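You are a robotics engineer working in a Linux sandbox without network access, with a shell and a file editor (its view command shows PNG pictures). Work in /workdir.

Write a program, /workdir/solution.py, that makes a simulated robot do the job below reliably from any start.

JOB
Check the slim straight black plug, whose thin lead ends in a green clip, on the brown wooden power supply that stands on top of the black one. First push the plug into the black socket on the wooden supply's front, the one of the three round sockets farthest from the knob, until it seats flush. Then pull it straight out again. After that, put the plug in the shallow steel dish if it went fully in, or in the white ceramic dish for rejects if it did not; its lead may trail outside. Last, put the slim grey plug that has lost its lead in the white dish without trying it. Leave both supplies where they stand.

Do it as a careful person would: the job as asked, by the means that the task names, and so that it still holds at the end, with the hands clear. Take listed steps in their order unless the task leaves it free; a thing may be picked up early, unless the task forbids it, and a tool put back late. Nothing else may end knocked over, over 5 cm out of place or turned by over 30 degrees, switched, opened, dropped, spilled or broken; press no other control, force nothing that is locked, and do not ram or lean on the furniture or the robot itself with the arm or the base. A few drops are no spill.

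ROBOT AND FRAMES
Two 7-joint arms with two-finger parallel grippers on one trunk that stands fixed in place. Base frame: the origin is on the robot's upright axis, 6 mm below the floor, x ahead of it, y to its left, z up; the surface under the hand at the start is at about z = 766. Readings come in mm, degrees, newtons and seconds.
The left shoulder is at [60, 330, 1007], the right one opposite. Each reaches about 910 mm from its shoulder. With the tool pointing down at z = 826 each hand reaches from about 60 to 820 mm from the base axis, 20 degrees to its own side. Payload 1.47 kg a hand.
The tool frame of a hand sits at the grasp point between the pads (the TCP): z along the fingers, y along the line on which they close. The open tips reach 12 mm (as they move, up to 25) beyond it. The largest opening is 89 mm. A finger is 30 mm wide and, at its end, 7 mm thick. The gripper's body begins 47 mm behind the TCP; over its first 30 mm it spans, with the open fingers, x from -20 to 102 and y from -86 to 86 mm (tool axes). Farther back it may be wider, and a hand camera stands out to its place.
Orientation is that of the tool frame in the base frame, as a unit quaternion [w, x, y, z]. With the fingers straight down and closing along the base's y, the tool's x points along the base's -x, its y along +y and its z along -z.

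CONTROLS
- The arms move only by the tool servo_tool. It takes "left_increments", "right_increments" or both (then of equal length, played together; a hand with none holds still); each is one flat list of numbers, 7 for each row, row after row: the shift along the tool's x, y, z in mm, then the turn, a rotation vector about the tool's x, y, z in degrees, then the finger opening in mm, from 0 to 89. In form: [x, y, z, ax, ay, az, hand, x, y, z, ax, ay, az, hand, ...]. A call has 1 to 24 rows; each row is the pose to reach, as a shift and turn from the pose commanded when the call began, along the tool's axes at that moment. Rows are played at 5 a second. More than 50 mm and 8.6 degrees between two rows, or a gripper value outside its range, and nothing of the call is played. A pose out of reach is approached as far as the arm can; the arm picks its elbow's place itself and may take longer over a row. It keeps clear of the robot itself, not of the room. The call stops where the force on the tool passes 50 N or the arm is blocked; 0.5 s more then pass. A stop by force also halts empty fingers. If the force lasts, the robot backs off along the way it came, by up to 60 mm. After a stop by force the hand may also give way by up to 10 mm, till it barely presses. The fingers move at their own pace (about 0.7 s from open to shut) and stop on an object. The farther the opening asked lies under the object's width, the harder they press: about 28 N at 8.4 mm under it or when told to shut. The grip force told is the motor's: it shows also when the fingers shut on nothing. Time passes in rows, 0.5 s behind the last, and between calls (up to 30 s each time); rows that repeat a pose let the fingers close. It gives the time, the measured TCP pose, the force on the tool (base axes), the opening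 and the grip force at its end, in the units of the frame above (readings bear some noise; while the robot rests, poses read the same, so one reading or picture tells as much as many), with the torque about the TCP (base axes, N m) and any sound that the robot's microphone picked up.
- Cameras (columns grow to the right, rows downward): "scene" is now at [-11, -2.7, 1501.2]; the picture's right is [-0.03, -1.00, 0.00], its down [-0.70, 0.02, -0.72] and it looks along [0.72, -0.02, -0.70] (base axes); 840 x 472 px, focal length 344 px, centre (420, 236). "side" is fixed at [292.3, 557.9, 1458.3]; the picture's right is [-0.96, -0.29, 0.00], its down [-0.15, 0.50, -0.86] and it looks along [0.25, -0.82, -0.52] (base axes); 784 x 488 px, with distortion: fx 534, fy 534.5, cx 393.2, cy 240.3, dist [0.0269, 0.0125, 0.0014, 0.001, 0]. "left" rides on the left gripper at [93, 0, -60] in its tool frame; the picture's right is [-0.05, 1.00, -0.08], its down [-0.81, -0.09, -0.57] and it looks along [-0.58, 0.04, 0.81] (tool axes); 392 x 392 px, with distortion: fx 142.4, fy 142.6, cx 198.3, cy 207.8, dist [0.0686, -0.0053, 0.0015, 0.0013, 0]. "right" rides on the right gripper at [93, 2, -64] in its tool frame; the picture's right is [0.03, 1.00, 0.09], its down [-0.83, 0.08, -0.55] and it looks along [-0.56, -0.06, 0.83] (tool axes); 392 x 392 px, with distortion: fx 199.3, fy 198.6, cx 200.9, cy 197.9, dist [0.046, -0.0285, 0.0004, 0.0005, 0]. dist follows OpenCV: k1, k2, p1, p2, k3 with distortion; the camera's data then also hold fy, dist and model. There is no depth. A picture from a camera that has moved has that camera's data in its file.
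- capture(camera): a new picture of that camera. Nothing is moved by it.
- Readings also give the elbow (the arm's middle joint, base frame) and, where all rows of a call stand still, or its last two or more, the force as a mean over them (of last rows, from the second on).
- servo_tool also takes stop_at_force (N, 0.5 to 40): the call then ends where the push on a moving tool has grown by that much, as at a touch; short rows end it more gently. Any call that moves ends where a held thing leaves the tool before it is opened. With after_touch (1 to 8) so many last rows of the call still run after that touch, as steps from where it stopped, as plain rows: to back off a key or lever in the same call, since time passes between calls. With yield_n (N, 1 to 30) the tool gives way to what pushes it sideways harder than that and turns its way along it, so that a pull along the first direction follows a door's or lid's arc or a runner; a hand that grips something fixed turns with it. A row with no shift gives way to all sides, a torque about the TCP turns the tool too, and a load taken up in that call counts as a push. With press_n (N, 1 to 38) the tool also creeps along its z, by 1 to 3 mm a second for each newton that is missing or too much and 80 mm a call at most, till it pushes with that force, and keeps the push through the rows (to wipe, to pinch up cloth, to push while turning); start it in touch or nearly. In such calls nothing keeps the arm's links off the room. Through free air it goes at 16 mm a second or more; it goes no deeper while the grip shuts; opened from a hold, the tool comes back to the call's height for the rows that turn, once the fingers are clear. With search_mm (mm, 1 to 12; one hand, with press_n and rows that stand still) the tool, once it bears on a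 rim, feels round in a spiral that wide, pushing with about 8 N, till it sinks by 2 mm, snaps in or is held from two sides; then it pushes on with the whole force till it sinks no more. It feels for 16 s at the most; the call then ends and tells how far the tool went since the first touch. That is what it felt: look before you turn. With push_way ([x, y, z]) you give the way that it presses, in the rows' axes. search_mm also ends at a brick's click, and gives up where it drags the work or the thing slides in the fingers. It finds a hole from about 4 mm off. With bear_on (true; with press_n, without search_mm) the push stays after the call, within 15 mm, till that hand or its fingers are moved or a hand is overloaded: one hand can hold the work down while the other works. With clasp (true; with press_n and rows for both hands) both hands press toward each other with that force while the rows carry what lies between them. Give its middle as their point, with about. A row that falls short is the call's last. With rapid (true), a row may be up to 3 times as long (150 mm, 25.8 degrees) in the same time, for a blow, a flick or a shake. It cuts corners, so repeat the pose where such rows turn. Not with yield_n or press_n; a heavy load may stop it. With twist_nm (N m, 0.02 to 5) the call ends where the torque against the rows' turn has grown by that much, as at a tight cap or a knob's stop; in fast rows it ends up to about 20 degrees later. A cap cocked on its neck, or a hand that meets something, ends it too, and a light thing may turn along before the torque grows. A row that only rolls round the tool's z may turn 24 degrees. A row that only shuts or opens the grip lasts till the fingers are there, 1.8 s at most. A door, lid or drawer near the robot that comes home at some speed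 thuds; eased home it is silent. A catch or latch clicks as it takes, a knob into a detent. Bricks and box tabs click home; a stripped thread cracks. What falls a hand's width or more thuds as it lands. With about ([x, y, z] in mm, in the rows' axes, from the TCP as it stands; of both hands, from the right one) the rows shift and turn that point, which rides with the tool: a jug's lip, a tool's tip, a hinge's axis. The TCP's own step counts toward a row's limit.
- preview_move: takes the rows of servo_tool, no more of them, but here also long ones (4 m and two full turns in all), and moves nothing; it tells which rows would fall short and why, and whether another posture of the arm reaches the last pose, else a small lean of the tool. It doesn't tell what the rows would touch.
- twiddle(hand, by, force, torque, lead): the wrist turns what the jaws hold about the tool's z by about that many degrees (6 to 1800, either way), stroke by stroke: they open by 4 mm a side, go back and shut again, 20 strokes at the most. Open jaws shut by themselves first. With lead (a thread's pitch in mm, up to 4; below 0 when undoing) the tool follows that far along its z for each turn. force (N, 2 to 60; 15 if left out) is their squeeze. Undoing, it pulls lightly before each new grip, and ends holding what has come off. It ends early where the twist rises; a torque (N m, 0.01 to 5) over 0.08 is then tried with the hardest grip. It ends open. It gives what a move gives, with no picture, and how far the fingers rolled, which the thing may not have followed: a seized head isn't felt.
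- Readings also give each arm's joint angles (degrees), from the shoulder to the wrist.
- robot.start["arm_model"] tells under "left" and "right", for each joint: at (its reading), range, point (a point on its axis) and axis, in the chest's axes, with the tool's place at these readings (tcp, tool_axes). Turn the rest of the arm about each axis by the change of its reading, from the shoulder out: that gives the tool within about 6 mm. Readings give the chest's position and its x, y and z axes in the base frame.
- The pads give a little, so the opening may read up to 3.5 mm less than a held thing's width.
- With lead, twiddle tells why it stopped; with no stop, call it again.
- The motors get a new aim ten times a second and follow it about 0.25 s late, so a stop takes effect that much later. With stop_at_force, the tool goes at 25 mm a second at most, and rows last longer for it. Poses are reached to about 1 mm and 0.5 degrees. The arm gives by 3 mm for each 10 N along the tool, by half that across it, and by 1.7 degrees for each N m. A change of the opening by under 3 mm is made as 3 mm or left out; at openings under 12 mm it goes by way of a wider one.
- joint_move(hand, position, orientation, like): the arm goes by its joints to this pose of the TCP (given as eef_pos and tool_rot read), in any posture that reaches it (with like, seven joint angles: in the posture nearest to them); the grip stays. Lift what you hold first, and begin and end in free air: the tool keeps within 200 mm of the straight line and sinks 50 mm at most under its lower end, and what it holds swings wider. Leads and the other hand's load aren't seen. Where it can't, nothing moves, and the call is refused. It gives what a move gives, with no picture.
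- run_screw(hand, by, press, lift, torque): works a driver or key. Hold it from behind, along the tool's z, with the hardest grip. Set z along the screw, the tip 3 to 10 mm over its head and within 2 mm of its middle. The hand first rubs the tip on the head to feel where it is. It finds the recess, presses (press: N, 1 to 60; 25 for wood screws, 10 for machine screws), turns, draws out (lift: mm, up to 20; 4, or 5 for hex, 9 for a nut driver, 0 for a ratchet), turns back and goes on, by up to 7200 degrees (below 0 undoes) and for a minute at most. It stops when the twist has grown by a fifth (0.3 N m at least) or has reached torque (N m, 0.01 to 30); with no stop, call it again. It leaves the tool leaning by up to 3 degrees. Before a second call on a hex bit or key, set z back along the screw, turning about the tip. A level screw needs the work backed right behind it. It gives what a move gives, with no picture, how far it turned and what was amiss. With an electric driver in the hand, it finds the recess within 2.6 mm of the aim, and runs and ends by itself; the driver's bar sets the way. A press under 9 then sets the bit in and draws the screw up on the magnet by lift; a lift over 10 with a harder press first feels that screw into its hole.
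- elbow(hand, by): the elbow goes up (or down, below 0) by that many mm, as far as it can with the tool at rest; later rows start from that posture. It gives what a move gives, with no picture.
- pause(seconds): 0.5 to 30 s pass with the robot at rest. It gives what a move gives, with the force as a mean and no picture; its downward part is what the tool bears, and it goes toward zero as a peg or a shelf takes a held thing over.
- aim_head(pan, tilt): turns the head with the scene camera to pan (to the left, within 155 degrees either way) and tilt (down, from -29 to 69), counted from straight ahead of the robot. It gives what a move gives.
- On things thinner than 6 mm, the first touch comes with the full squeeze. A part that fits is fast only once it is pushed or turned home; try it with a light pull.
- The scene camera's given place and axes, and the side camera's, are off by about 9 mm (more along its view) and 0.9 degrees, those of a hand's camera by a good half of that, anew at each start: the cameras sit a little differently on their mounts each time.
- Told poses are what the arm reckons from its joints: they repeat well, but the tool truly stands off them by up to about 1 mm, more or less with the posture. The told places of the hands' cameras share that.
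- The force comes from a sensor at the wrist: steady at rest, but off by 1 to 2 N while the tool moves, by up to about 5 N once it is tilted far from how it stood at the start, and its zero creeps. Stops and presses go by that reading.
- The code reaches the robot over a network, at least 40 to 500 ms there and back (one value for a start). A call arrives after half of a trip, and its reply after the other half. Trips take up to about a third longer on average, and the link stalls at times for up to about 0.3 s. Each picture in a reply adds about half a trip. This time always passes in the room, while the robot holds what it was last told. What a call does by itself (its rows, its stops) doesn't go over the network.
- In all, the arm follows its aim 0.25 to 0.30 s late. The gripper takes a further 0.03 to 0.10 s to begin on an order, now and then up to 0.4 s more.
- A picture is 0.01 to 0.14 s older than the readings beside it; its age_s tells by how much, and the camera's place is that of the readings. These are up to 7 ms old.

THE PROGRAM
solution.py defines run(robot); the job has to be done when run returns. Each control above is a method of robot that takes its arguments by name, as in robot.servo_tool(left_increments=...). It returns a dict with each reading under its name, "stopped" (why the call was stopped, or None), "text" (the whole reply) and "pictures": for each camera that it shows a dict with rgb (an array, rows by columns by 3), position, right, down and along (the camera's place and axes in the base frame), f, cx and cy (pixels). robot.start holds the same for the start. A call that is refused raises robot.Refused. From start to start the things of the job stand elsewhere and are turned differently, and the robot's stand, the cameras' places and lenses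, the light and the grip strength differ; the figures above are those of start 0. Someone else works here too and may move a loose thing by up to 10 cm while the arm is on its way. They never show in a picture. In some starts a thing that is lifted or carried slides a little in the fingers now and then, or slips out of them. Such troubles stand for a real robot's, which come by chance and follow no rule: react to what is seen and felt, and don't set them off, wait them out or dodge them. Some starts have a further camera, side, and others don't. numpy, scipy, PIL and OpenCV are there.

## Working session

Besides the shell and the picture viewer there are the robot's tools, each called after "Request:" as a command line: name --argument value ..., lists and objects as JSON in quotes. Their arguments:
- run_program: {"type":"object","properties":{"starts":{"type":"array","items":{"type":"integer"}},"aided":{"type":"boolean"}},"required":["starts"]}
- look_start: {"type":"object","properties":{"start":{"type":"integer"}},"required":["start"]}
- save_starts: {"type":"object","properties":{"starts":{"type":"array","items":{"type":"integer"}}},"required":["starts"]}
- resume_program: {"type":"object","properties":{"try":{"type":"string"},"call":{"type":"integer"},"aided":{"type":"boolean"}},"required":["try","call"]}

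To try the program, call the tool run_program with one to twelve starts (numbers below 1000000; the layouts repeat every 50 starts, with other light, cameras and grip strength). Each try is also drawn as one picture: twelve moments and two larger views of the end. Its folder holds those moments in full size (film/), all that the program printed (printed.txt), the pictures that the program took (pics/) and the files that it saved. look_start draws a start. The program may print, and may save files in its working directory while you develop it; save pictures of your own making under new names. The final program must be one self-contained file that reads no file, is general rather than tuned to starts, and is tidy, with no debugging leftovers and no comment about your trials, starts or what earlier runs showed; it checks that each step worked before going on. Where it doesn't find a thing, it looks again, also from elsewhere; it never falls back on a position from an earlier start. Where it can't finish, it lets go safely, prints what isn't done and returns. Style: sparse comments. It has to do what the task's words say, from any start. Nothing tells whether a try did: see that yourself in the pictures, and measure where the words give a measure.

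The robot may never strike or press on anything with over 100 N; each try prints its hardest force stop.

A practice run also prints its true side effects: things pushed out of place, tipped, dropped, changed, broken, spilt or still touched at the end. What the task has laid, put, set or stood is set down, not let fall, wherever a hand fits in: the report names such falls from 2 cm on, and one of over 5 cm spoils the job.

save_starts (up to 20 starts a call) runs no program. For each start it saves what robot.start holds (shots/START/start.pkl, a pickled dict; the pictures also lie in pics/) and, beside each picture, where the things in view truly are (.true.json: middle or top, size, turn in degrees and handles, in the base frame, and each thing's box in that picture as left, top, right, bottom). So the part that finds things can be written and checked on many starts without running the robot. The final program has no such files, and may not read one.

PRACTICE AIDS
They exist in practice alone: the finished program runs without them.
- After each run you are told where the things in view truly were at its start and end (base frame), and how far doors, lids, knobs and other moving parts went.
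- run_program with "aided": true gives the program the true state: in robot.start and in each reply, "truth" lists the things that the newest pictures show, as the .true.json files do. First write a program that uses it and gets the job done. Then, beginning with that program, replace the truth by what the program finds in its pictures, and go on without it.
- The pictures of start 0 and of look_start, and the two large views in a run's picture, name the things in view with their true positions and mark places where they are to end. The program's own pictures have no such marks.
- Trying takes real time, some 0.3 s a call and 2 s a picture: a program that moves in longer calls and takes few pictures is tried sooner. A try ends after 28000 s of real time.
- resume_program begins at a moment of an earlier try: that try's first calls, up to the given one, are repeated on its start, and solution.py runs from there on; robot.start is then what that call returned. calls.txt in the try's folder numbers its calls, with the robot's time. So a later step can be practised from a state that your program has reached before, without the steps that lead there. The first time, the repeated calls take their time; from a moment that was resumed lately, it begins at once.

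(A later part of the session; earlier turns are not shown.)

Request:
run_program --starts '[30,31,32,33,34,35,36,37,38,39]'

```text
start 30: the program ran to its end; ended at 275 s after 148 calls; force stops 0; side effects: none; picture: runs/045_start30/film.png
truly, at the start (base frame, mm): straight black plug middle [542.0, 12.0, 767.0], turned 5.0 degrees; wooden power supply middle [879.0, -7.0, 936.0], turned -88.0 degrees; steel parts dish middle [489.0, -144.0, 772.0], turned 20.0 degrees; straight grey plug middle [472.0, 82.0, 767.0], turned -103.0 degrees; white solvent dish middle [523.0, 183.0, 780.0], turned -14.0 degrees
truly, at the end (base frame, mm): straight black plug middle [486.0, -148.0, 772.0], turned 22.0 degrees; wooden power supply middle [879.0, -7.0, 936.0], turned -88.0 degrees; steel parts dish middle [489.0, -144.0, 772.0], turned 20.0 degrees; straight grey plug middle [523.0, 183.0, 771.0], turned 0.0 degrees; white solvent dish middle [523.0, 183.0, 780.0], turned -14.0 degrees; test pin lead middle [626.0, 250.0, 765.0]; flux tub middle [664.0, -9.0, 779.0], turned -111.0 degrees; lead junction block middle [713.0, 195.0, 769.0], turned 117.0 degrees; black supply lead middle [733.0, 112.0, 767.0]; red supply lead middle [738.0, 88.0, 768.0]; yellow test pin middle [579.0, 344.0, 767.0], turned 154.0 degrees; wooden supply switch middle [789.0, -50.0, 952.0], turned to -12.0 degrees (shut -12.0, open 12.0); wooden supply knob middle [787.0, -53.0, 923.0], turned to -135.0 degrees (shut -135.0, open 135.0); black crocodile clip middle [628.0, 343.0, 767.0], turned -141.0 degrees; iron temperature wheel middle [703.0, -73.0, 781.0], turned to 25.0 degrees (shut -125.0, open 125.0); thin green-clip lead middle [534.0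, -140.0, 774.0]
truly, parts that move: wooden supply switch turns from -12 (shut) to 12 (open) degrees: -12 at the start, -12 to -12 on the way, -12 at the end; wooden supply knob turns from -135 (shut) to 135 (open) degrees: -135 at the start, -135 to -135 on the way, -135 at the end; voltage knob turns from -135 (shut) to 135 (open) degrees: -135 at the start, -135 to -135 on the way, -135 at the end; dc supply switch turns from -12 (shut) to 12 (open) degrees: -12 at the start, -12 to -12 on the way, -12 at the end; iron temperature wheel turns from -125 (shut) to 125 (open) degrees: 25 at the start, 25 to 25 on the way, 25 at the end; nipper handle turns from 0 (shut) to 30 (open) degrees: 29.8 at the start, 29.8 to 29.8 on the way, 29.8 at the end; tweezer leaf turns from 0 (shut) to 3 (open) degrees: 3.2 at the start, 3.2 to 3.2 on the way, 3.2 at the end
The black plug went fully in.
Done.

start 31: the program ran to its end; ended at 328 s after 167 calls; force stops 0; side effects: none; picture: runs/045_start31/film.png
truly, at the start (base frame, mm): straight black plug middle [558.0, -92.0, 775.0], turned -2.0 degrees; wooden power supply middle [890.0, -147.0, 944.0], turned -94.0 degrees; steel parts dish middle [445.0, -189.0, 780.0], turned 110.0 degrees; straight grey plug middle [491.0, -10.0, 774.0], turned -85.0 degrees; white solvent dish middle [361.0, 86.0, 787.0], turned -71.0 degrees
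truly, at the end (base frame, mm): straight black plug middle [442.0, -192.0, 779.0], turned 27.0 degrees; wooden power supply middle [890.0, -147.0, 944.0], turned -94.0 degrees; steel parts dish middle [445.0, -189.0, 780.0], turned 110.0 degrees; straight grey plug middle [357.0, 88.0, 778.0], turned 4.0 degrees; white solvent dish middle [361.0, 86.0, 787.0], turned -71.0 degrees; flux tub middle [644.0, -93.0, 787.0], turned -61.0 degrees; thin green-clip lead middle [510.0, -260.0, 784.0]; test pin lead middle [667.0, 136.0, 772.0]; green test clip middle [466.0, -294.0, 775.0], turned -141.0 degrees; yellow test pin middle [631.0, 234.0, 774.0], turned 148.0 degrees; usb test socket middle [644.0, 260.0, 774.0], turned 172.0 degrees; black crocodile clip middle [679.0, 228.0, 774.0], turned -148.0 degrees; lead junction block middle [748.0, 72.0, 776.0], turned 111.0 degrees; black supply lead middle [758.0, -14.0, 774.0]
truly, parts that move: wooden supply switch turns from -12 (shut) to 12 (open) degrees: -12 at the start, -12 to -12 on the way, -12 at the end; wooden supply knob turns from -135 (shut) to 135 (open) degrees: -135 at the start, -135 to -135 on the way, -135 at the end; iron temperature wheel turns from -125 (shut) to 125 (open) degrees: 25 at the start, 25 to 25 on the way, 25 at the end; voltage knob turns from -135 (shut) to 135 (open) degrees: -135 at the start, -135 to -135 on the way, -135 at the end; dc supply switch turns from -12 (shut) to 12 (open) degrees: -12 at the start, -12 to -12 on the way, -12 at the end; nipper handle turns from 0 (shut) to 30 (open) degrees: 29.8 at the start, 29.8 to 29.8 on the way, 29.8 at the end; tweezer leaf turns from 0 (shut) to 3 (open) degrees: 3.2 at the start, 3.2 to 3.2 on the way, 3.2 at the end
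The black plug went fully in.
Done.

start 32: the program ran to its end; ended at 293 s after 168 calls; force stops 0; side effects: none; picture: runs/045_start32/film.png
truly, at the start (base frame, mm): straight black plug middle [554.0, -6.0, 764.0], turned 7.0 degrees; wooden power supply middle [891.0, -12.0, 933.0], turned -86.0 degrees; steel parts dish middle [492.0, -64.0, 769.0], turned -178.0 degrees; straight grey plug middle [480.0, 59.0, 763.0], turned -69.0 degrees; white solvent dish middle [327.0, 162.0, 776.0], turned -53.0 degrees
truly, at the end (base frame, mm): straight black plug middle [490.0, -65.0, 768.0], turned 10.0 degrees; wooden power supply middle [891.0, -12.0, 933.0], turned -86.0 degrees; steel parts dish middle [492.0, -64.0, 769.0], turned -178.0 degrees; straight grey plug middle [325.0, 163.0, 767.0], turned 11.0 degrees; white solvent dish middle [327.0, 162.0, 776.0], turned -53.0 degrees; flux tub middle [621.0, 38.0, 776.0], turned -132.0 degrees; thin green-clip lead middle [559.0, -106.0, 765.0]; test pin lead middle [629.0, 235.0, 761.0]; yellow test pin middle [578.0, 327.0, 763.0], turned 156.0 degrees; usb test socket middle [587.0, 355.0, 763.0], turned -180.0 degrees; black crocodile clip middle [627.0, 328.0, 763.0], turned -139.0 degrees; lead junction block middle [718.0, 184.0, 765.0], turned 119.0 degrees
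truly, parts that move: wooden supply switch turns from -12 (shut) to 12 (open) degrees: -12 at the start, -12 to -12 on the way, -12 at the end; wooden supply knob turns from -135 (shut) to 135 (open) degrees: -135 at the start, -135 to -135 on the way, -135 at the end; voltage knob turns from -135 (shut) to 135 (open) degrees: -135 at the start, -135 to -135 on the way, -135 at the end; iron temperature wheel turns from -125 (shut) to 125 (open) degrees: 25 at the start, 25 to 25 on the way, 25 at the end; dc supply switch turns from -12 (shut) to 12 (open) degrees: -12 at the start, -12 to -12 on the way, -12 at the end; nipper handle turns from 0 (shut) to 30 (open) degrees: 29.8 at the start, 29.8 to 29.8 on the way, 29.8 at the end; tweezer leaf turns from 0 (shut) to 3 (open) degrees: 3.2 at the start, 3.2 to 3.2 on the way, 3.2 at the end
The black plug went fully in.
Done.

start 33: the program ran to its end; ended at 320 s after 150 calls; force stops 0; side effects: none; picture: runs/045_start33/film.png
truly, at the start (base frame, mm): straight black plug middle [568.0, -68.0, 763.0], turned 2.0 degrees; wooden power supply middle [900.0, -98.0, 933.0], turned -88.0 degrees; steel parts dish middle [467.0, -262.0, 769.0], turned 3.0 degrees; straight grey plug middle [499.0, 6.0, 763.0], turned -104.0 degrees; white solvent dish middle [429.0, -106.0, 776.0], turned -122.0 degrees
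truly, at the end (base frame, mm): straight black plug middle [468.0, -264.0, 769.0], turned 8.0 degrees; wooden power supply middle [901.0, -98.0, 933.0], turned -88.0 degrees; steel parts dish middle [467.0, -262.0, 769.0], turned 3.0 degrees; straight grey plug middle [430.0, -104.0, 767.0], turned 0.0 degrees; white solvent dish middle [429.0, -106.0, 776.0], turned -122.0 degrees; green test clip middle [445.0, -219.0, 764.0], turned -149.0 degrees; thin green-clip lead middle [515.0, -276.0, 765.0]; iron temperature wheel middle [725.0, -158.0, 777.0], turned to 25.0 degrees (shut -125.0, open 125.0); flux tub middle [728.0, -92.0, 775.0], turned -108.0 degrees; wooden supply switch middle [811.0, -142.0, 948.0], turned to -12.0 degrees (shut -12.0, open 12.0); wooden supply knob middle [809.0, -145.0, 919.0], turned to -135.0 degrees (shut -135.0, open 135.0); transistor heat sink middle [494.0, -488.0, 762.0], turned -48.0 degrees; soldering iron middle [786.0, -157.0, 771.0], turned 3.0 degrees; black meter lead middle [777.0, -221.0, 762.0]; voltage knob middle [809.0, -126.0, 810.0], turned to -135.0 degrees (shut -135.0, open 135.0); angled red plug middle [807.0, -94.0, 772.0], turned -88.0 degrees
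truly, parts that move: wooden supply switch turns from -12 (shut) to 12 (open) degrees: -12 at the start, -12 to -12 on the way, -12 at the end; wooden supply knob turns from -135 (shut) to 135 (open) degrees: -135 at the start, -135 to -135 on the way, -135 at the end; voltage knob turns from -135 (shut) to 135 (open) degrees: -135 at the start, -135 to -135 on the way, -135 at the end; tweezer leaf turns from 0 (shut) to 3 (open) degrees: 3.2 at the start, 3.2 to 3.2 on the way, 3.2 at the end; iron temperature wheel turns from -125 (shut) to 125 (open) degrees: 25 at the start, 25 to 25 on the way, 25 at the end; dc supply switch turns from -12 (shut) to 12 (open) degrees: -12 at the start, -12 to -12 on the way, -12 at the end; nipper handle turns from 0 (shut) to 30 (open) degrees: 29.8 at the start, 29.8 to 29.8 on the way, 29.8 at the end
The black plug went fully in.
Done.

start 34: the program ran to its end; ended at 297 s after 153 calls; force stops 0; side effects: none; picture: runs/045_start34/film.png
truly, at the start (base frame, mm): straight black plug middle [550.0, -48.0, 755.0], turned 5.0 degrees; wooden power supply middle [887.0, -68.0, 924.0], turned -88.0 degrees; steel parts dish middle [371.0, -243.0, 760.0], turned 19.0 degrees; straight grey plug middle [492.0, 36.0, 754.0], turned -70.0 degrees; white solvent dish middle [395.0, -109.0, 768.0], turned -20.0 degrees
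truly, at the end (base frame, mm): straight black plug middle [371.0, -246.0, 759.0], turned 20.0 degrees; wooden power supply middle [887.0, -68.0, 924.0], turned -88.0 degrees; steel parts dish middle [371.0, -243.0, 760.0], turned 19.0 degrees; straight grey plug middle [393.0, -108.0, 758.0], turned 0.0 degrees; white solvent dish middle [395.0, -109.0, 768.0], turned -20.0 degrees; green test clip middle [479.0, -256.0, 755.0], turned -120.0 degrees; thin green-clip lead middle [479.0, -280.0, 763.0]; transistor heat sink middle [467.0, -448.0, 753.0], turned -84.0 degrees; iron temperature wheel middle [711.0, -133.0, 769.0], turned to 25.0 degrees (shut -125.0, open 125.0); flux tub middle [665.0, 4.0, 767.0], turned -47.0 degrees; wooden supply switch middle [797.0, -110.0, 939.0], turned to -12.0 degrees (shut -12.0, open 12.0); wooden supply knob middle [795.0, -113.0, 911.0], turned to -135.0 degrees (shut -135.0, open 135.0); soldering iron middle [771.0, -130.0, 762.0], turned 5.0 degrees; black meter lead middle [765.0, -194.0, 754.0]; large screwdriver middle [817.0, -386.0, 761.0], turned -10.0 degrees; voltage knob middle [793.0, -98.0, 801.0], turned to -135.0 degrees (shut -135.0, open 135.0)
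truly, parts that move: wooden supply switch turns from -12 (shut) to 12 (open) degrees: -12 at the start, -12 to -12 on the way, -12 at the end; wooden supply knob turns from -135 (shut) to 135 (open) degrees: -135 at the start, -135 to -135 on the way, -135 at the end; iron temperature wheel turns from -125 (shut) to 125 (open) degrees: 25 at the start, 25 to 25 on the way, 25 at the end; voltage knob turns from -135 (shut) to 135 (open) degrees: -135 at the start, -135 to -135 on the way, -135 at the end; dc supply switch turns from -12 (shut) to 12 (open) degrees: -12 at the start, -12 to -12 on the way, -12 at the end; nipper handle turns from 0 (shut) to 30 (open) degrees: 29.8 at the start, 29.8 to 29.8 on the way, 29.8 at the end; tweezer leaf turns from 0 (shut) to 3 (open) degrees: 3.2 at the start, 3.2 to 3.2 on the way, 3.2 at the end
The black plug went fully in.
Done.

start 35: the program ran to its end; ended at 269 s after 156 calls; force stops 0; side effects: none; picture: runs/045_start35/film.png
truly, at the start (base frame, mm): straight black plug middle [563.0, -32.0, 760.0], turned 2.0 degrees; wooden power supply middle [895.0, -66.0, 929.0], turned -88.0 degrees; steel parts dish middle [462.0, -79.0, 765.0], turned 20.0 degrees; straight grey plug middle [485.0, 57.0, 759.0], turned -74.0 degrees; white solvent dish middle [451.0, 129.0, 772.0], turned -112.0 degrees; thin green-clip lead middle [486.0, -180.0, 756.0]
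truly, at the end (base frame, mm): straight black plug middle [459.0, -80.0, 764.0], turned 10.0 degrees; wooden power supply middle [894.0, -66.0, 929.0], turned -88.0 degrees; steel parts dish middle [462.0, -79.0, 765.0], turned 20.0 degrees; straight grey plug middle [454.0, 129.0, 763.0], turned 0.0 degrees; white solvent dish middle [451.0, 129.0, 772.0], turned -112.0 degrees; flux tub middle [637.0, 0.0, 772.0], turned -78.0 degrees; thin green-clip lead middle [542.0, -128.0, 761.0]; test pin lead middle [658.0, 202.0, 757.0]; yellow test pin middle [616.0, 298.0, 759.0], turned 151.0 degrees; lead junction block middle [743.0, 143.0, 761.0], turned 114.0 degrees; black supply lead middle [758.0, 59.0, 759.0]; green test clip middle [478.0, -243.0, 760.0], turned -141.0 degrees; red supply lead middle [762.0, 35.0, 760.0]; usb test socket middle [628.0, 325.0, 759.0], turned 175.0 degrees; black crocodile clip middle [664.0, 295.0, 759.0], turned -144.0 degrees; iron temperature wheel middle [720.0, -124.0, 774.0], turned to 25.0 degrees (shut -125.0, open 125.0)
truly, parts that move: wooden supply switch turns from -12 (shut) to 12 (open) degrees: -12 at the start, -12 to -12 on the way, -12 at the end; wooden supply knob turns from -135 (shut) to 135 (open) degrees: -135 at the start, -135 to -135 on the way, -135 at the end; voltage knob turns from -135 (shut) to 135 (open) degrees: -135 at the start, -135 to -135 on the way, -135 at the end; iron temperature wheel turns from -125 (shut) to 125 (open) degrees: 25 at the start, 25 to 25 on the way, 25 at the end; dc supply switch turns from -12 (shut) to 12 (open) degrees: -12 at the start, -12 to -12 on the way, -12 at the end; tweezer leaf turns from 0 (shut) to 3 (open) degrees: 3.2 at the start, 3.2 to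 3.2 on the way, 3.2 at the end; nipper handle turns from 0 (shut) to 30 (open) degrees: 29.8 at the start, 29.8 to 29.8 on the way, 29.8 at the end
The black plug went fully in.
Done.

start 36: the program ran to its end; ended at 326 s after 149 calls; force stops 0; side effects: none; picture: runs/045_start36/film.png
truly, at the start (base frame, mm): straight black plug middle [528.0, -72.0, 772.0], turned -7.0 degrees; wooden power supply middle [854.0, -158.0, 941.0], turned -100.0 degrees; steel parts dish middle [309.0, -247.0, 777.0], turned -39.0 degrees; straight grey plug middle [464.0, 17.0, 772.0], turned -109.0 degrees; white solvent dish middle [444.0, 113.0, 785.0], turned 70.0 degrees
truly, at the end (base frame, mm): straight black plug middle [305.0, -251.0, 776.0], turned -151.0 degrees; wooden power supply middle [854.0, -158.0, 941.0], turned -100.0 degrees; steel parts dish middle [309.0, -247.0, 777.0], turned -40.0 degrees; straight grey plug middle [441.0, 115.0, 775.0], turned 0.0 degrees; white solvent dish middle [444.0, 113.0, 785.0], turned 70.0 degrees; flux tub middle [604.0, -51.0, 784.0], turned -153.0 degrees; test pin lead middle [658.0, 145.0, 769.0]; yellow test pin middle [631.0, 246.0, 771.0], turned 142.0 degrees; lead junction block middle [732.0, 74.0, 773.0], turned 105.0 degrees; black supply lead middle [735.0, -12.0, 772.0]; usb test socket middle [646.0, 271.0, 771.0], turned 166.0 degrees; black crocodile clip middle [678.0, 236.0, 772.0], turned -153.0 degrees; red supply lead middle [735.0, -36.0, 773.0]; green test clip middle [417.0, -261.0, 773.0], turned -128.0 degrees; usb test lead middle [731.0, 205.0, 778.0]; wooden supply switch middle [758.0, -182.0, 956.0], turned to -12.0 degrees (shut -12.0, open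 12.0)
truly, parts that move: wooden supply switch turns from -12 (shut) to 12 (open) degrees: -12 at the start, -12 to -12 on the way, -12 at the end; wooden supply knob turns from -135 (shut) to 135 (open) degrees: -135 at the start, -135 to -135 on the way, -135 at the end; voltage knob turns from -135 (shut) to 135 (open) degrees: -135 at the start, -135 to -135 on the way, -135 at the end; iron temperature wheel turns from -125 (shut) to 125 (open) degrees: 25 at the start, 25 to 25 on the way, 25 at the end; dc supply switch turns from -12 (shut) to 12 (open) degrees: -12 at the start, -12 to -12 on the way, -12 at the end; nipper handle turns from 0 (shut) to 30 (open) degrees: 29.8 at the start, 29.8 to 29.8 on the way, 29.8 at the end; tweezer leaf turns from 0 (shut) to 3 (open) degrees: 3.2 at the start, 3.2 to 3.2 on the way, 3.2 at the end
The black plug went fully in.
Done.

start 37: the program ran to its end; ended at 297 s after 161 calls; force stops 0; side effects: none; picture: runs/045_start37/film.png
truly, at the start (base frame, mm): straight black plug middle [479.0, -111.0, 772.0], turned -2.0 degrees; wooden power supply middle [809.0, -167.0, 941.0], turned -92.0 degrees; steel parts dish middle [369.0, -160.0, 777.0], turned -160.0 degrees; straight grey plug middle [417.0, -19.0, 771.0], turned -76.0 degrees; white solvent dish middle [334.0, 67.0, 784.0], turned 175.0 degrees; wooden supply switch middle [716.0, -204.0, 956.0], turned to -12.0 degrees (shut -12.0, open 12.0); thin green-clip lead middle [393.0, -255.0, 768.0]
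truly, at the end (base frame, mm): straight black plug middle [367.0, -163.0, 776.0], turned 12.0 degrees; wooden power supply middle [808.0, -167.0, 941.0], turned -92.0 degrees; steel parts dish middle [369.0, -160.0, 777.0], turned -160.0 degrees; straight grey plug middle [331.0, 68.0, 775.0], turned 9.0 degrees; white solvent dish middle [334.0, 67.0, 784.0], turned 175.0 degrees; thin green-clip lead middle [450.0, -209.0, 772.0]; test pin lead middle [589.0, 116.0, 769.0]; yellow test pin middle [553.0, 215.0, 771.0], turned 147.0 degrees; flux tub middle [621.0, -134.0, 783.0], turned -151.0 degrees; green test clip middle [381.0, -318.0, 772.0], turned -145.0 degrees; usb test socket middle [567.0, 240.0, 771.0], turned 171.0 degrees; lead junction block middle [670.0, 52.0, 773.0], turned 110.0 degrees; black crocodile clip middle [601.0, 208.0, 771.0], turned -148.0 degrees; black supply lead middle [680.0, -34.0, 771.0]; red supply lead middle [682.0, -57.0, 772.0]; iron temperature wheel middle [630.0, -213.0, 786.0], turned to 25.0 degrees (shut -125.0, open 125.0)
truly, parts that move: wooden supply switch turns from -12 (shut) to 12 (open) degrees: -12 at the start, -12 to -12 on the way, -12 at the end; wooden supply knob turns from -135 (shut) to 135 (open) degrees: -135 at the start, -135 to -135 on the way, -135 at the end; iron temperature wheel turns from -125 (shut) to 125 (open) degrees: 25 at the start, 25 to 25 on the way, 25 at the end; voltage knob turns from -135 (shut) to 135 (open) degrees: -135 at the start, -135 to -135 on the way, -135 at the end; dc supply switch turns from -12 (shut) to 12 (open) degrees: -12 at the start, -12 to -12 on the way, -12 at the end; nipper handle turns from 0 (shut) to 30 (open) degrees: 29.8 at the start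, 29.8 to 29.8 on the way, 29.8 at the end; tweezer leaf turns from 0 (shut) to 3 (open) degrees: 3.2 at the start, 3.2 to 3.2 on the way, 3.2 at the end
The black plug went fully in.
Done.

start 38: the program ran to its end; ended at 269 s after 156 calls; force stops 0; side effects: none; picture: runs/045_start38/film.png
truly, at the start (base frame, mm): straight black plug middle [497.0, -22.0, 769.0], turned 3.0 degrees; wooden power supply middle [832.0, -52.0, 938.0], turned -90.0 degrees; steel parts dish middle [316.0, -109.0, 774.0], turned -152.0 degrees; straight grey plug middle [443.0, 66.0, 769.0], turned -68.0 degrees; white solvent dish middle [342.0, 144.0, 782.0], turned -147.0 degrees
truly, at the end (base frame, mm): straight black plug middle [313.0, -112.0, 774.0], turned 21.0 degrees; wooden power supply middle [833.0, -52.0, 938.0], turned -90.0 degrees; steel parts dish middle [316.0, -109.0, 774.0], turned -152.0 degrees; straight grey plug middle [341.0, 144.0, 773.0], turned 7.0 degrees; white solvent dish middle [342.0, 144.0, 782.0], turned -147.0 degrees; thin green-clip lead middle [424.0, -117.0, 771.0]; flux tub middle [585.0, -52.0, 781.0], turned -53.0 degrees; test pin lead middle [588.0, 213.0, 767.0]; yellow test pin middle [544.0, 309.0, 769.0], turned 152.0 degrees; green test clip middle [417.0, -226.0, 770.0], turned -142.0 degrees; usb test socket middle [556.0, 335.0, 769.0], turned 176.0 degrees; lead junction block middle [673.0, 156.0, 771.0], turned 115.0 degrees; black crocodile clip middle [593.0, 306.0, 769.0], turned -143.0 degrees; black supply lead middle [690.0, 71.0, 769.0]; red supply lead middle [695.0, 48.0, 770.0]; iron temperature wheel middle [655.0, -112.0, 783.0], turned to 25.0 degrees (shut -125.0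, open 125.0)
truly, parts that move: wooden supply switch turns from -12 (shut) to 12 (open) degrees: -12 at the start, -12 to -12 on the way, -12 at the end; wooden supply knob turns from -135 (shut) to 135 (open) degrees: -135 at the start, -135 to -135 on the way, -135 at the end; iron temperature wheel turns from -125 (shut) to 125 (open) degrees: 25 at the start, 25 to 25 on the way, 25 at the end; voltage knob turns from -135 (shut) to 135 (open) degrees: -135 at the start, -135 to -135 on the way, -135 at the end; dc supply switch turns from -12 (shut) to 12 (open) degrees: -12 at the start, -12 to -12 on the way, -12 at the end; nipper handle turns from 0 (shut) to 30 (open) degrees: 29.8 at the start, 29.8 to 29.8 on the way, 29.8 at the end; tweezer leaf turns from 0 (shut) to 3 (open) degrees: 3.2 at the start, 3.2 to 3.2 on the way, 3.2 at the end
The black plug went fully in.
Done.

start 39: the program ran to its end; ended at 367 s after 202 calls; force stops 0; side effects: none; picture: runs/045_start39/film.png
truly, at the start (base frame, mm): straight black plug middle [561.0, -67.0, 756.0], turned -6.0 degrees; wooden power supply middle [886.0, -147.0, 925.0], turned -96.0 degrees; steel parts dish middle [441.0, -251.0, 761.0], turned -154.0 degrees; straight grey plug middle [500.0, 17.0, 755.0], turned -113.0 degrees; white solvent dish middle [396.0, 98.0, 769.0], turned 85.0 degrees
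truly, at the end (base frame, mm): straight black plug middle [440.0, -253.0, 762.0], turned 6.0 degrees; wooden power supply middle [886.0, -147.0, 925.0], turned -96.0 degrees; steel parts dish middle [441.0, -251.0, 761.0], turned -154.0 degrees; straight grey plug middle [391.0, 100.0, 759.0], turned 0.0 degrees; white solvent dish middle [396.0, 98.0, 769.0], turned 85.0 degrees; green test clip middle [420.0, -208.0, 756.0], turned -156.0 degrees; flux tub middle [630.0, -93.0, 768.0], turned -38.0 degrees; test pin lead middle [688.0, 151.0, 753.0]; thin green-clip lead middle [490.0, -270.0, 758.0]; yellow test pin middle [659.0, 253.0, 755.0], turned 143.0 degrees; usb test socket middle [674.0, 277.0, 755.0], turned 167.0 degrees; lead junction block middle [763.0, 82.0, 757.0], turned 106.0 degrees; black supply lead middle [767.0, -4.0, 755.0]; black crocodile clip middle [707.0, 243.0, 756.0], turned -152.0 degrees; red supply lead middle [768.0, -28.0, 756.0]
truly, parts that move: wooden supply switch turns from -12 (shut) to 12 (open) degrees: -12 at the start, -12 to -12 on the way, -12 at the end; wooden supply knob turns from -135 (shut) to 135 (open) degrees: -135 at the start, -135 to -135 on the way, -135 at the end; voltage knob turns from -135 (shut) to 135 (open) degrees: -135 at the start, -135 to -135 on the way, -135 at the end; dc supply switch turns from -12 (shut) to 12 (open) degrees: -12 at the start, -12 to -12 on the way, -12 at the end; iron temperature wheel turns from -125 (shut) to 125 (open) degrees: 25 at the start, 25 to 25 on the way, 25 at the end; nipper handle turns from 0 (shut) to 30 (open) degrees: 29.8 at the start, 29.8 to 29.8 on the way, 29.8 at the end; tweezer leaf turns from 0 (shut) to 3 (open) degrees: 3.2 at the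 start, 3.2 to 3.2 on the way, 3.2 at the end
The black plug went fully in.
Done.
```

Request:
run_program --starts '[40,41,42,43,44,45,46,47,48,49]'

```text
start 40: the program ran to its end; ended at 286 s after 165 calls; force stops 0; side effects: none; picture: runs/046_start40/film.png
truly, at the start (base frame, mm): straight black plug middle [499.0, -12.0, 767.0], turned 4.0 degrees; wooden power supply middle [832.0, -31.0, 936.0], turned -86.0 degrees; steel parts dish middle [439.0, -214.0, 772.0], turned 171.0 degrees; straight grey plug middle [439.0, 69.0, 766.0], turned -100.0 degrees; white solvent dish middle [294.0, 65.0, 780.0], turned -109.0 degrees
truly, at the end (base frame, mm): straight black plug middle [438.0, -217.0, 772.0], turned 9.0 degrees; wooden power supply middle [832.0, -31.0, 936.0], turned -86.0 degrees; steel parts dish middle [440.0, -214.0, 772.0], turned 171.0 degrees; straight grey plug middle [293.0, 67.0, 771.0], turned 17.0 degrees; white solvent dish middle [294.0, 65.0, 780.0], turned -109.0 degrees; green test clip middle [397.0, -192.0, 767.0], turned -136.0 degrees; flux tub middle [590.0, 23.0, 779.0], turned -99.0 degrees; thin green-clip lead middle [472.0, -227.0, 768.0]; test pin lead middle [583.0, 226.0, 764.0]; iron temperature wheel middle [660.0, -97.0, 781.0], turned to 25.0 degrees (shut -125.0, open 125.0); wooden supply switch middle [744.0, -78.0, 951.0], turned to -12.0 degrees (shut -12.0, open 12.0); wooden supply knob middle [742.0, -81.0, 923.0], turned to -135.0 degrees (shut -135.0, open 135.0); black supply lead middle [690.0, 87.0, 766.0]; red supply lead middle [695.0, 64.0, 768.0]; yellow test pin middle [536.0, 320.0, 766.0], turned 154.0 degrees
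truly, parts that move: wooden supply switch turns from -12 (shut) to 12 (open) degrees: -12 at the start, -12 to -12 on the way, -12 at the end; wooden supply knob turns from -135 (shut) to 135 (open) degrees: -135 at the start, -135 to -135 on the way, -135 at the end; voltage knob turns from -135 (shut) to 135 (open) degrees: -135 at the start, -135 to -135 on the way, -135 at the end; iron temperature wheel turns from -125 (shut) to 125 (open) degrees: 25 at the start, 25 to 25 on the way, 25 at the end; dc supply switch turns from -12 (shut) to 12 (open) degrees: -12 at the start, -12 to -12 on the way, -12 at the end; nipper handle turns from 0 (shut) to 30 (open) degrees: 29.8 at the start, 29.8 to 29.8 on the way, 29.8 at the end; tweezer leaf turns from 0 (shut) to 3 (open) degrees: 3.2 at the start, 3.2 to 3.2 on the way, 3.2 at the end
The black plug went fully in.
Done.

start 41: the program ran to its end; ended at 303 s after 159 calls; force stops 0; side effects: none; picture: runs/046_start41/film.png
truly, at the start (base frame, mm): straight black plug middle [537.0, -116.0, 771.0], turned -3.0 degrees; wooden power supply middle [868.0, -178.0, 940.0], turned -95.0 degrees; steel parts dish middle [348.0, -210.0, 776.0], turned 102.0 degrees; straight grey plug middle [481.0, -32.0, 771.0], turned -91.0 degrees; white solvent dish middle [330.0, 18.0, 784.0], turned 162.0 degrees
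truly, at the end (base frame, mm): straight black plug middle [342.0, -212.0, 775.0], turned -159.0 degrees; wooden power supply middle [868.0, -178.0, 940.0], turned -95.0 degrees; steel parts dish middle [348.0, -210.0, 776.0], turned 102.0 degrees; straight grey plug middle [329.0, 18.0, 775.0], turned 10.0 degrees; white solvent dish middle [330.0, 18.0, 784.0], turned 162.0 degrees; thin green-clip lead middle [449.0, -290.0, 773.0]; green test clip middle [439.0, -315.0, 772.0], turned -139.0 degrees; flux tub middle [684.0, -73.0, 783.0], turned -74.0 degrees; test pin lead middle [651.0, 109.0, 769.0]; yellow test pin middle [616.0, 209.0, 771.0], turned 146.0 degrees; iron temperature wheel middle [686.0, -221.0, 785.0], turned to 25.0 degrees (shut -125.0, open 125.0)
truly, parts that move: wooden supply switch turns from -12 (shut) to 12 (open) degrees: -12 at the start, -12 to -12 on the way, -12 at the end; wooden supply knob turns from -135 (shut) to 135 (open) degrees: -135 at the start, -135 to -135 on the way, -135 at the end; iron temperature wheel turns from -125 (shut) to 125 (open) degrees: 25 at the start, 25 to 25 on the way, 25 at the end; voltage knob turns from -135 (shut) to 135 (open) degrees: -135 at the start, -135 to -135 on the way, -135 at the end; dc supply switch turns from -12 (shut) to 12 (open) degrees: -12 at the start, -12 to -12 on the way, -12 at the end; tweezer leaf turns from 0 (shut) to 3 (open) degrees: 3.2 at the start, 3.2 to 3.2 on the way, 3.2 at the end; nipper handle turns from 0 (shut) to 30 (open) degrees: 29.8 at the start, 29.8 to 29.8 on the way, 29.8 at the end
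The black plug went fully in.
Setback: the grey plug is no longer seen where it was
Done.

start 42: the program ran to its end; ended at 347 s after 162 calls; force stops 0; side effects: none; picture: runs/046_start42/film.png
truly, at the start (base frame, mm): straight black plug middle [547.0, -69.0, 756.0], turned -1.0 degrees; wooden power supply middle [877.0, -120.0, 925.0], turned -91.0 degrees; steel parts dish middle [440.0, -48.0, 761.0], turned -86.0 degrees; straight grey plug middle [486.0, 33.0, 755.0], turned -109.0 degrees; white solvent dish middle [463.0, 99.0, 769.0], turned 88.0 degrees
truly, at the end (base frame, mm): straight black plug middle [437.0, -50.0, 761.0], turned 8.0 degrees; wooden power supply middle [877.0, -120.0, 925.0], turned -91.0 degrees; steel parts dish middle [440.0, -48.0, 761.0], turned -86.0 degrees; straight grey plug middle [463.0, 103.0, 759.0], turned 0.0 degrees; white solvent dish middle [463.0, 99.0, 769.0], turned 88.0 degrees; thin green-clip lead middle [521.0, -141.0, 756.0]; test pin lead middle [654.0, 160.0, 753.0]; flux tub middle [690.0, -49.0, 768.0], turned -48.0 degrees; yellow test pin middle [616.0, 258.0, 755.0], turned 148.0 degrees; lead junction block middle [735.0, 97.0, 757.0], turned 111.0 degrees; black supply lead middle [746.0, 12.0, 755.0]; red supply lead middle [749.0, -12.0, 756.0]; iron temperature wheel middle [699.0, -169.0, 770.0], turned to 25.0 degrees (shut -125.0, open 125.0); usb test socket middle [629.0, 284.0, 755.0], turned 172.0 degrees; black crocodile clip middle [665.0, 253.0, 755.0], turned -147.0 degrees; wooden supply switch middle [785.0, -158.0, 940.0], turned to -12.0 degrees (shut -12.0, open 12.0)
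truly, parts that move: wooden supply switch turns from -12 (shut) to 12 (open) degrees: -12 at the start, -12 to -12 on the way, -12 at the end; wooden supply knob turns from -135 (shut) to 135 (open) degrees: -135 at the start, -135 to -135 on the way, -135 at the end; iron temperature wheel turns from -125 (shut) to 125 (open) degrees: 25 at the start, 25 to 25 on the way, 25 at the end; voltage knob turns from -135 (shut) to 135 (open) degrees: -135 at the start, -135 to -135 on the way, -135 at the end; dc supply switch turns from -12 (shut) to 12 (open) degrees: -12 at the start, -12 to -12 on the way, -12 at the end; nipper handle turns from 0 (shut) to 30 (open) degrees: 29.8 at the start, 29.8 to 29.8 on the way, 29.8 at the end
The black plug went fully in.
Done.

start 43: the program ran to its end; ended at 276 s after 158 calls; force stops 0; side effects: none; picture: runs/046_start43/film.png
truly, at the start (base frame, mm): straight black plug middle [486.0, -63.0, 762.0], turned -2.0 degrees; wooden power supply middle [819.0, -118.0, 931.0], turned -94.0 degrees; steel parts dish middle [362.0, -82.0, 767.0], turned 14.0 degrees; straight grey plug middle [437.0, 25.0, 762.0], turned -75.0 degrees; white solvent dish middle [304.0, 86.0, 775.0], turned -96.0 degrees
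truly, at the end (base frame, mm): straight black plug middle [361.0, -85.0, 767.0], turned 10.0 degrees; wooden power supply middle [819.0, -118.0, 932.0], turned -94.0 degrees; steel parts dish middle [362.0, -82.0, 767.0], turned 15.0 degrees; straight grey plug middle [302.0, 88.0, 766.0], turned 15.0 degrees; white solvent dish middle [304.0, 86.0, 775.0], turned -96.0 degrees; thin green-clip lead middle [450.0, -137.0, 762.0]; flux tub middle [587.0, -94.0, 774.0], turned -67.0 degrees; green test clip middle [393.0, -263.0, 763.0], turned -144.0 degrees; test pin lead middle [595.0, 164.0, 760.0]; yellow test pin middle [559.0, 263.0, 762.0], turned 148.0 degrees; lead junction block middle [676.0, 101.0, 764.0], turned 111.0 degrees; usb test socket middle [572.0, 289.0, 762.0], turned 172.0 degrees; black supply lead middle [687.0, 15.0, 762.0]; red supply lead middle [689.0, -8.0, 763.0]; black crocodile clip middle [607.0, 257.0, 762.0], turned -148.0 degrees; wooden supply switch middle [725.0, -151.0, 947.0], turned to -12.0 degrees (shut -12.0, open 12.0)
truly, parts that move: wooden supply switch turns from -12 (shut) to 12 (open) degrees: -12 at the start, -12 to -12 on the way, -12 at the end; wooden supply knob turns from -135 (shut) to 135 (open) degrees: -135 at the start, -135 to -135 on the way, -135 at the end; voltage knob turns from -135 (shut) to 135 (open) degrees: -135 at the start, -135 to -135 on the way, -135 at the end; iron temperature wheel turns from -125 (shut) to 125 (open) degrees: 25 at the start, 25 to 25 on the way, 25 at the end; dc supply switch turns from -12 (shut) to 12 (open) degrees: -12 at the start, -12 to -12 on the way, -12 at the end; nipper handle turns from 0 (shut) to 30 (open) degrees: 29.8 at the start, 29.8 to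 29.8 on the way, 29.8 at the end; tweezer leaf turns from 0 (shut) to 3 (open) degrees: 3.2 at the start, 3.2 to 3.2 on the way, 3.2 at the end; multimeter power button slides from 0 (shut) to 2 (open) mm: -0 at the start, -0 to -0 on the way, -0 at the end
The black plug went fully in.
Done.

start 44: the program ran to its end; ended at 313 s after 155 calls; force stops 0; side effects: none; picture: runs/046_start44/film.png
truly, at the start (base frame, mm): straight black plug middle [517.0, -133.0, 768.0], turned -6.0 degrees; wooden power supply middle [841.0, -211.0, 938.0], turned -96.0 degrees; steel parts dish middle [365.0, -225.0, 773.0], turned 81.0 degrees; straight grey plug middle [474.0, -36.0, 768.0], turned -82.0 degrees; white solvent dish middle [375.0, 64.0, 781.0], turned 60.0 degrees
truly, at the end (base frame, mm): straight black plug middle [366.0, -228.0, 773.0], turned 179.0 degrees; wooden power supply middle [842.0, -211.0, 938.0], turned -96.0 degrees; steel parts dish middle [365.0, -224.0, 773.0], turned 80.0 degrees; straight grey plug middle [377.0, 65.0, 772.0], turned 1.0 degrees; white solvent dish middle [375.0, 64.0, 781.0], turned 60.0 degrees; test pin lead middle [642.0, 86.0, 766.0]; flux tub middle [662.0, -104.0, 780.0], turned -93.0 degrees; yellow test pin middle [612.0, 187.0, 768.0], turned 144.0 degrees; thin green-clip lead middle [441.0, -305.0, 774.0]; usb test socket middle [627.0, 212.0, 768.0], turned 168.0 degrees; green test clip middle [406.0, -334.0, 769.0], turned -144.0 degrees; black crocodile clip middle [660.0, 178.0, 768.0], turned -152.0 degrees; lead junction block middle [718.0, 17.0, 770.0], turned 107.0 degrees; black supply lead middle [722.0, -69.0, 768.0]; red supply lead middle [723.0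, -93.0, 769.0]; usb test lead middle [713.0, 148.0, 774.0]
truly, parts that move: wooden supply switch turns from -12 (shut) to 12 (open) degrees: -12 at the start, -12 to -12 on the way, -12 at the end; wooden supply knob turns from -135 (shut) to 135 (open) degrees: -135 at the start, -135 to -135 on the way, -135 at the end; voltage knob turns from -135 (shut) to 135 (open) degrees: -135 at the start, -135 to -135 on the way, -135 at the end; iron temperature wheel turns from -125 (shut) to 125 (open) degrees: 25 at the start, 25 to 25 on the way, 25 at the end; dc supply switch turns from -12 (shut) to 12 (open) degrees: -12 at the start, -12 to -12 on the way, -12 at the end; tweezer leaf turns from 0 (shut) to 3 (open) degrees: 3.2 at the start, 3.2 to 3.2 on the way, 3.2 at the end; nipper handle turns from 0 (shut) to 30 (open) degrees: 29.8 at the start, 29.8 to 29.8 on the way, 29.8 at the end
The black plug went fully in.
Done.

start 45: the program ran to its end; ended at 270 s after 149 calls; force stops 0; side effects: none; picture: runs/046_start45/film.png
truly, at the start (base frame, mm): straight black plug middle [539.0, -14.0, 755.0], turned 0.0 degrees; wooden power supply middle [874.0, -58.0, 925.0], turned -93.0 degrees; steel parts dish middle [435.0, -185.0, 761.0], turned -41.0 degrees; straight grey plug middle [466.0, 76.0, 755.0], turned -105.0 degrees; white solvent dish middle [400.0, 38.0, 768.0], turned 91.0 degrees
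truly, at the end (base frame, mm): straight black plug middle [436.0, -186.0, 761.0], turned 7.0 degrees; wooden power supply middle [874.0, -58.0, 925.0], turned -92.0 degrees; steel parts dish middle [435.0, -185.0, 761.0], turned -41.0 degrees; straight grey plug middle [403.0, 40.0, 759.0], turned 0.0 degrees; white solvent dish middle [400.0, 38.0, 768.0], turned 91.0 degrees; green test clip middle [418.0, -138.0, 756.0], turned -149.0 degrees; thin green-clip lead middle [485.0, -199.0, 757.0]; flux tub middle [632.0, 36.0, 767.0], turned -92.0 degrees; iron temperature wheel middle [694.0, -111.0, 769.0], turned to 25.0 degrees (shut -125.0, open 125.0); wooden supply switch middle [781.0, -95.0, 940.0], turned to -12.0 degrees (shut -12.0, open 12.0); wooden supply knob middle [779.0, -97.0, 912.0], turned to -135.0 degrees (shut -135.0, open 135.0); test pin lead middle [640.0, 217.0, 753.0]; red supply lead middle [740.0, 47.0, 756.0]; black supply lead middle [737.0, 71.0, 755.0]; soldering iron middle [754.0, -112.0, 763.0], turned 1.0 degrees; voltage knob middle [779.0, -82.0, 802.0], turned to -135.0 degrees (shut -135.0, open 135.0)
truly, parts that move: wooden supply switch turns from -12 (shut) to 12 (open) degrees: -12 at the start, -12 to -12 on the way, -12 at the end; wooden supply knob turns from -135 (shut) to 135 (open) degrees: -135 at the start, -135 to -135 on the way, -135 at the end; voltage knob turns from -135 (shut) to 135 (open) degrees: -135 at the start, -135 to -135 on the way, -135 at the end; iron temperature wheel turns from -125 (shut) to 125 (open) degrees: 25 at the start, 25 to 25 on the way, 25 at the end; dc supply switch turns from -12 (shut) to 12 (open) degrees: -12 at the start, -12 to -12 on the way, -12 at the end;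 nipper handle turns from 0 (shut) to 30 (open) degrees: 29.8 at the start, 29.8 to 29.8 on the way, 29.8 at the end; tweezer leaf turns from 0 (shut) to 3 (open) degrees: 3.2 at the start, 3.2 to 3.2 on the way, 3.2 at the end
The black plug went fully in.
Done.

start 46: the program ran to its end; ended at 301 s after 152 calls; force stops 0; side effects: none; picture: runs/046_start46/film.png
truly, at the start (base frame, mm): straight black plug middle [541.0, 19.0, 758.0], turned 5.0 degrees; wooden power supply middle [875.0, 4.0, 927.0], turned -85.0 degrees; steel parts dish middle [451.0, -126.0, 763.0], turned 106.0 degrees; straight grey plug middle [467.0, 93.0, 758.0], turned -66.0 degrees; white solvent dish middle [497.0, 189.0, 771.0], turned -27.0 degrees
truly, at the end (base frame, mm): straight black plug middle [452.0, -128.0, 763.0], turned 13.0 degrees; wooden power supply middle [875.0, 5.0, 927.0], turned -85.0 degrees; steel parts dish middle [451.0, -125.0, 763.0], turned 106.0 degrees; straight grey plug middle [498.0, 189.0, 762.0], turned 0.0 degrees; white solvent dish middle [497.0, 189.0, 771.0], turned -27.0 degrees; test pin lead middle [622.0, 258.0, 756.0]; flux tub middle [685.0, 26.0, 770.0], turned -94.0 degrees; lead junction block middle [710.0, 204.0, 760.0], turned 117.0 degrees; black supply lead middle [730.0, 121.0, 758.0]; red supply lead middle [736.0, 98.0, 759.0]; yellow test pin middle [574.0, 351.0, 758.0], turned 154.0 degrees; wooden supply switch middle [787.0, -44.0, 942.0], turned to -12.0 degrees (shut -12.0, open 12.0); wooden supply knob middle [786.0, -46.0, 914.0], turned to -135.0 degrees (shut -135.0, open 135.0); black crocodile clip middle [622.0, 351.0, 758.0], turned -141.0 degrees; usb test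 socket middle [584.0, 378.0, 758.0], turned 179.0 degrees; usb test lead middle [680.0, 332.0, 764.0]
truly, parts that move: wooden supply switch turns from -12 (shut) to 12 (open) degrees: -12 at the start, -12 to -12 on the way, -12 at the end; wooden supply knob turns from -135 (shut) to 135 (open) degrees: -135 at the start, -135 to -135 on the way, -135 at the end; voltage knob turns from -135 (shut) to 135 (open) degrees: -135 at the start, -135 to -135 on the way, -135 at the end; iron temperature wheel turns from -125 (shut) to 125 (open) degrees: 25 at the start, 25 to 25 on the way, 25 at the end; dc supply switch turns from -12 (shut) to 12 (open) degrees: -12 at the start, -12 to -12 on the way, -12 at the end; nipper handle turns from 0 (shut) to 30 (open) degrees: 29.8 at the start, 29.8 to 29.8 on the way, 29.8 at the end; tweezer leaf turns from 0 (shut) to 3 (open) degrees: 3.2 at the start, 3.2 to 3.2 on the way, 3.2 at the end
The black plug went fully in.
Done.

start 47: the program ran to its end; ended at 319 s after 150 calls; force stops 0; side effects: none; picture: runs/046_start47/film.png
truly, at the start (base frame, mm): straight black plug middle [468.0, -131.0, 764.0], turned -6.0 degrees; wooden power supply middle [796.0, -210.0, 933.0], turned -98.0 degrees; steel parts dish middle [280.0, -239.0, 769.0], turned -96.0 degrees; straight grey plug middle [417.0, -49.0, 764.0], turned -87.0 degrees; white solvent dish middle [306.0, -100.0, 777.0], turned 95.0 degrees
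truly, at the end (base frame, mm): straight black plug middle [277.0, -245.0, 769.0], turned -147.0 degrees; wooden power supply middle [797.0, -210.0, 933.0], turned -98.0 degrees; steel parts dish middle [280.0, -239.0, 769.0], turned -96.0 degrees; straight grey plug middle [308.0, -97.0, 768.0], turned 15.0 degrees; white solvent dish middle [306.0, -100.0, 777.0], turned 95.0 degrees; thin green-clip lead middle [383.0, -308.0, 766.0]; green test clip middle [362.0, -324.0, 765.0], turned -147.0 degrees; flux tub middle [615.0, -149.0, 776.0], turned -126.0 degrees; iron temperature wheel middle [612.0, -243.0, 778.0], turned to 25.0 degrees (shut -125.0, open 125.0); wooden supply switch middle [701.0, -236.0, 949.0], turned to -12.0 degrees (shut -12.0, open 12.0); wooden supply knob middle [698.0, -238.0, 920.0], turned to -135.0 degrees (shut -135.0, open 135.0); soldering iron middle [672.0, -251.0, 772.0], turned -5.0 degrees; voltage knob middle [699.0, -223.0, 811.0], turned to -135.0 degrees (shut -135.0, open 135.0); red supply lead middle [675.0, -91.0, 765.0]; black meter lead middle [654.0, -313.0, 763.0]; black supply lead middle [674.0, -67.0, 764.0]
truly, parts that move: wooden supply switch turns from -12 (shut) to 12 (open) degrees: -12 at the start, -12 to -12 on the way, -12 at the end; wooden supply knob turns from -135 (shut) to 135 (open) degrees: -135 at the start, -135 to -135 on the way, -135 at the end; iron temperature wheel turns from -125 (shut) to 125 (open) degrees: 25 at the start, 25 to 25 on the way, 25 at the end; voltage knob turns from -135 (shut) to 135 (open) degrees: -135 at the start, -135 to -135 on the way, -135 at the end; dc supply switch turns from -12 (shut) to 12 (open) degrees: -12 at the start, -12 to -12 on the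 way, -12 at the end; nipper handle turns from 0 (shut) to 30 (open) degrees: 29.8 at the start, 29.8 to 29.8 on the way, 29.8 at the end; tweezer leaf turns from 0 (shut) to 3 (open) degrees: 3.2 at the start, 3.2 to 3.2 on the way, 3.2 at the end
The black plug went fully in.
Done.

start 48: the program ran to its end; ended at 279 s after 164 calls; force stops 0; side effects: none; picture: runs/046_start48/film.png
truly, at the start (base frame, mm): straight black plug middle [484.0, -1.0, 766.0], turned 4.0 degrees; wooden power supply middle [820.0, -25.0, 935.0], turned -89.0 degrees; steel parts dish middle [374.0, -190.0, 771.0], turned 74.0 degrees; straight grey plug middle [409.0, 87.0, 765.0], turned -104.0 degrees; white solvent dish middle [262.0, 111.0, 779.0], turned 95.0 degrees
truly, at the end (base frame, mm): straight black plug middle [372.0, -192.0, 772.0], turned 5.0 degrees; wooden power supply middle [820.0, -25.0, 935.0], turned -89.0 degrees; steel parts dish middle [374.0, -189.0, 771.0], turned 74.0 degrees; straight grey plug middle [259.0, 110.0, 769.0], turned 23.0 degrees; white solvent dish middle [262.0, 111.0, 779.0], turned 95.0 degrees; flux tub middle [559.0, 40.0, 778.0], turned -35.0 degrees; thin green-clip lead middle [456.0, -171.0, 766.0]; green test clip middle [441.0, -225.0, 766.0], turned -134.0 degrees; test pin lead middle [570.0, 235.0, 763.0]; yellow test pin middle [524.0, 330.0, 765.0], turned 153.0 degrees; iron temperature wheel middle [644.0, -88.0, 780.0], turned to 25.0 degrees (shut -125.0, open 125.0); lead junction block middle [657.0, 180.0, 767.0], turned 116.0 degrees; black supply lead middle [675.0, 96.0, 765.0]; usb test socket middle [535.0, 357.0, 765.0], turned 177.0 degrees; red supply lead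 middle [680.0, 73.0, 766.0]
truly, parts that move: wooden supply switch turns from -12 (shut) to 12 (open) degrees: -12 at the start, -12 to -12 on the way, -12 at the end; wooden supply knob turns from -135 (shut) to 135 (open) degrees: -135 at the start, -135 to -135 on the way, -135 at the end; iron temperature wheel turns from -125 (shut) to 125 (open) degrees: 25 at the start, 25 to 25 on the way, 25 at the end; voltage knob turns from -135 (shut) to 135 (open) degrees: -135 at the start, -135 to -135 on the way, -135 at the end; dc supply switch turns from -12 (shut) to 12 (open) degrees: -12 at the start, -12 to -12 on the way, -12 at the end; tweezer leaf turns from 0 (shut) to 3 (open) degrees: 3.2 at the start, 3.2 to 3.2 on the way, 3.2 at the end; nipper handle turns from 0 (shut) to 30 (open) degrees: 29.8 at the start, 29.8 to 29.8 on the way, 29.8 at the end
The black plug went fully in.
Done.

start 49: the program ran to its end; ended at 286 s after 150 calls; force stops 0; side effects: none; picture: runs/046_start49/film.png
truly, at the start (base frame, mm): straight black plug middle [524.0, -67.0, 774.0], turned -4.0 degrees; wooden power supply middle [855.0, -135.0, 943.0], turned -97.0 degrees; steel parts dish middle [374.0, -26.0, 779.0], turned -124.0 degrees; straight grey plug middle [453.0, 24.0, 774.0], turned -113.0 degrees; white solvent dish middle [349.0, 122.0, 787.0], turned 29.0 degrees
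truly, at the end (base frame, mm): straight black plug middle [372.0, -28.0, 779.0], turned 8.0 degrees; wooden power supply middle [855.0, -135.0, 943.0], turned -96.0 degrees; steel parts dish middle [374.0, -26.0, 779.0], turned -124.0 degrees; straight grey plug middle [350.0, 122.0, 778.0], turned 6.0 degrees; white solvent dish middle [349.0, 122.0, 787.0], turned 29.0 degrees; thin green-clip lead middle [474.0, -123.0, 775.0]; test pin lead middle [641.0, 156.0, 772.0]; flux tub middle [639.0, -97.0, 786.0], turned -69.0 degrees; yellow test pin middle [608.0, 256.0, 774.0], turned 146.0 degrees; green test clip middle [424.0, -265.0, 775.0], turned -145.0 degrees; usb test socket middle [622.0, 281.0, 774.0], turned 170.0 degrees; black crocodile clip middle [656.0, 248.0, 774.0], turned -150.0 degrees; lead junction block middle [719.0, 90.0, 776.0], turned 109.0 degrees; black supply lead middle [727.0, 4.0, 774.0]; red supply lead middle [729.0, -19.0, 775.0]; iron temperature wheel middle [672.0, -174.0, 788.0], turned to 25.0 degrees (shut -125.0, open 125.0)
truly, parts that move: wooden supply switch turns from -12 (shut) to 12 (open) degrees: -12 at the start, -12 to -12 on the way, -12 at the end; wooden supply knob turns from -135 (shut) to 135 (open) degrees: -135 at the start, -135 to -135 on the way, -135 at the end; iron temperature wheel turns from -125 (shut) to 125 (open) degrees: 25 at the start, 25 to 25 on the way, 25 at the end; voltage knob turns from -135 (shut) to 135 (open) degrees: -135 at the start, -135 to -135 on the way, -135 at the end; dc supply switch turns from -12 (shut) to 12 (open) degrees: -12 at the start, -12 to -12 on the way, -12 at the end; nipper handle turns from 0 (shut) to 30 (open) degrees: 29.8 at the start, 29.8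 to 29.8 on the way, 29.8 at the end
The black plug went fully in.
Done.
```

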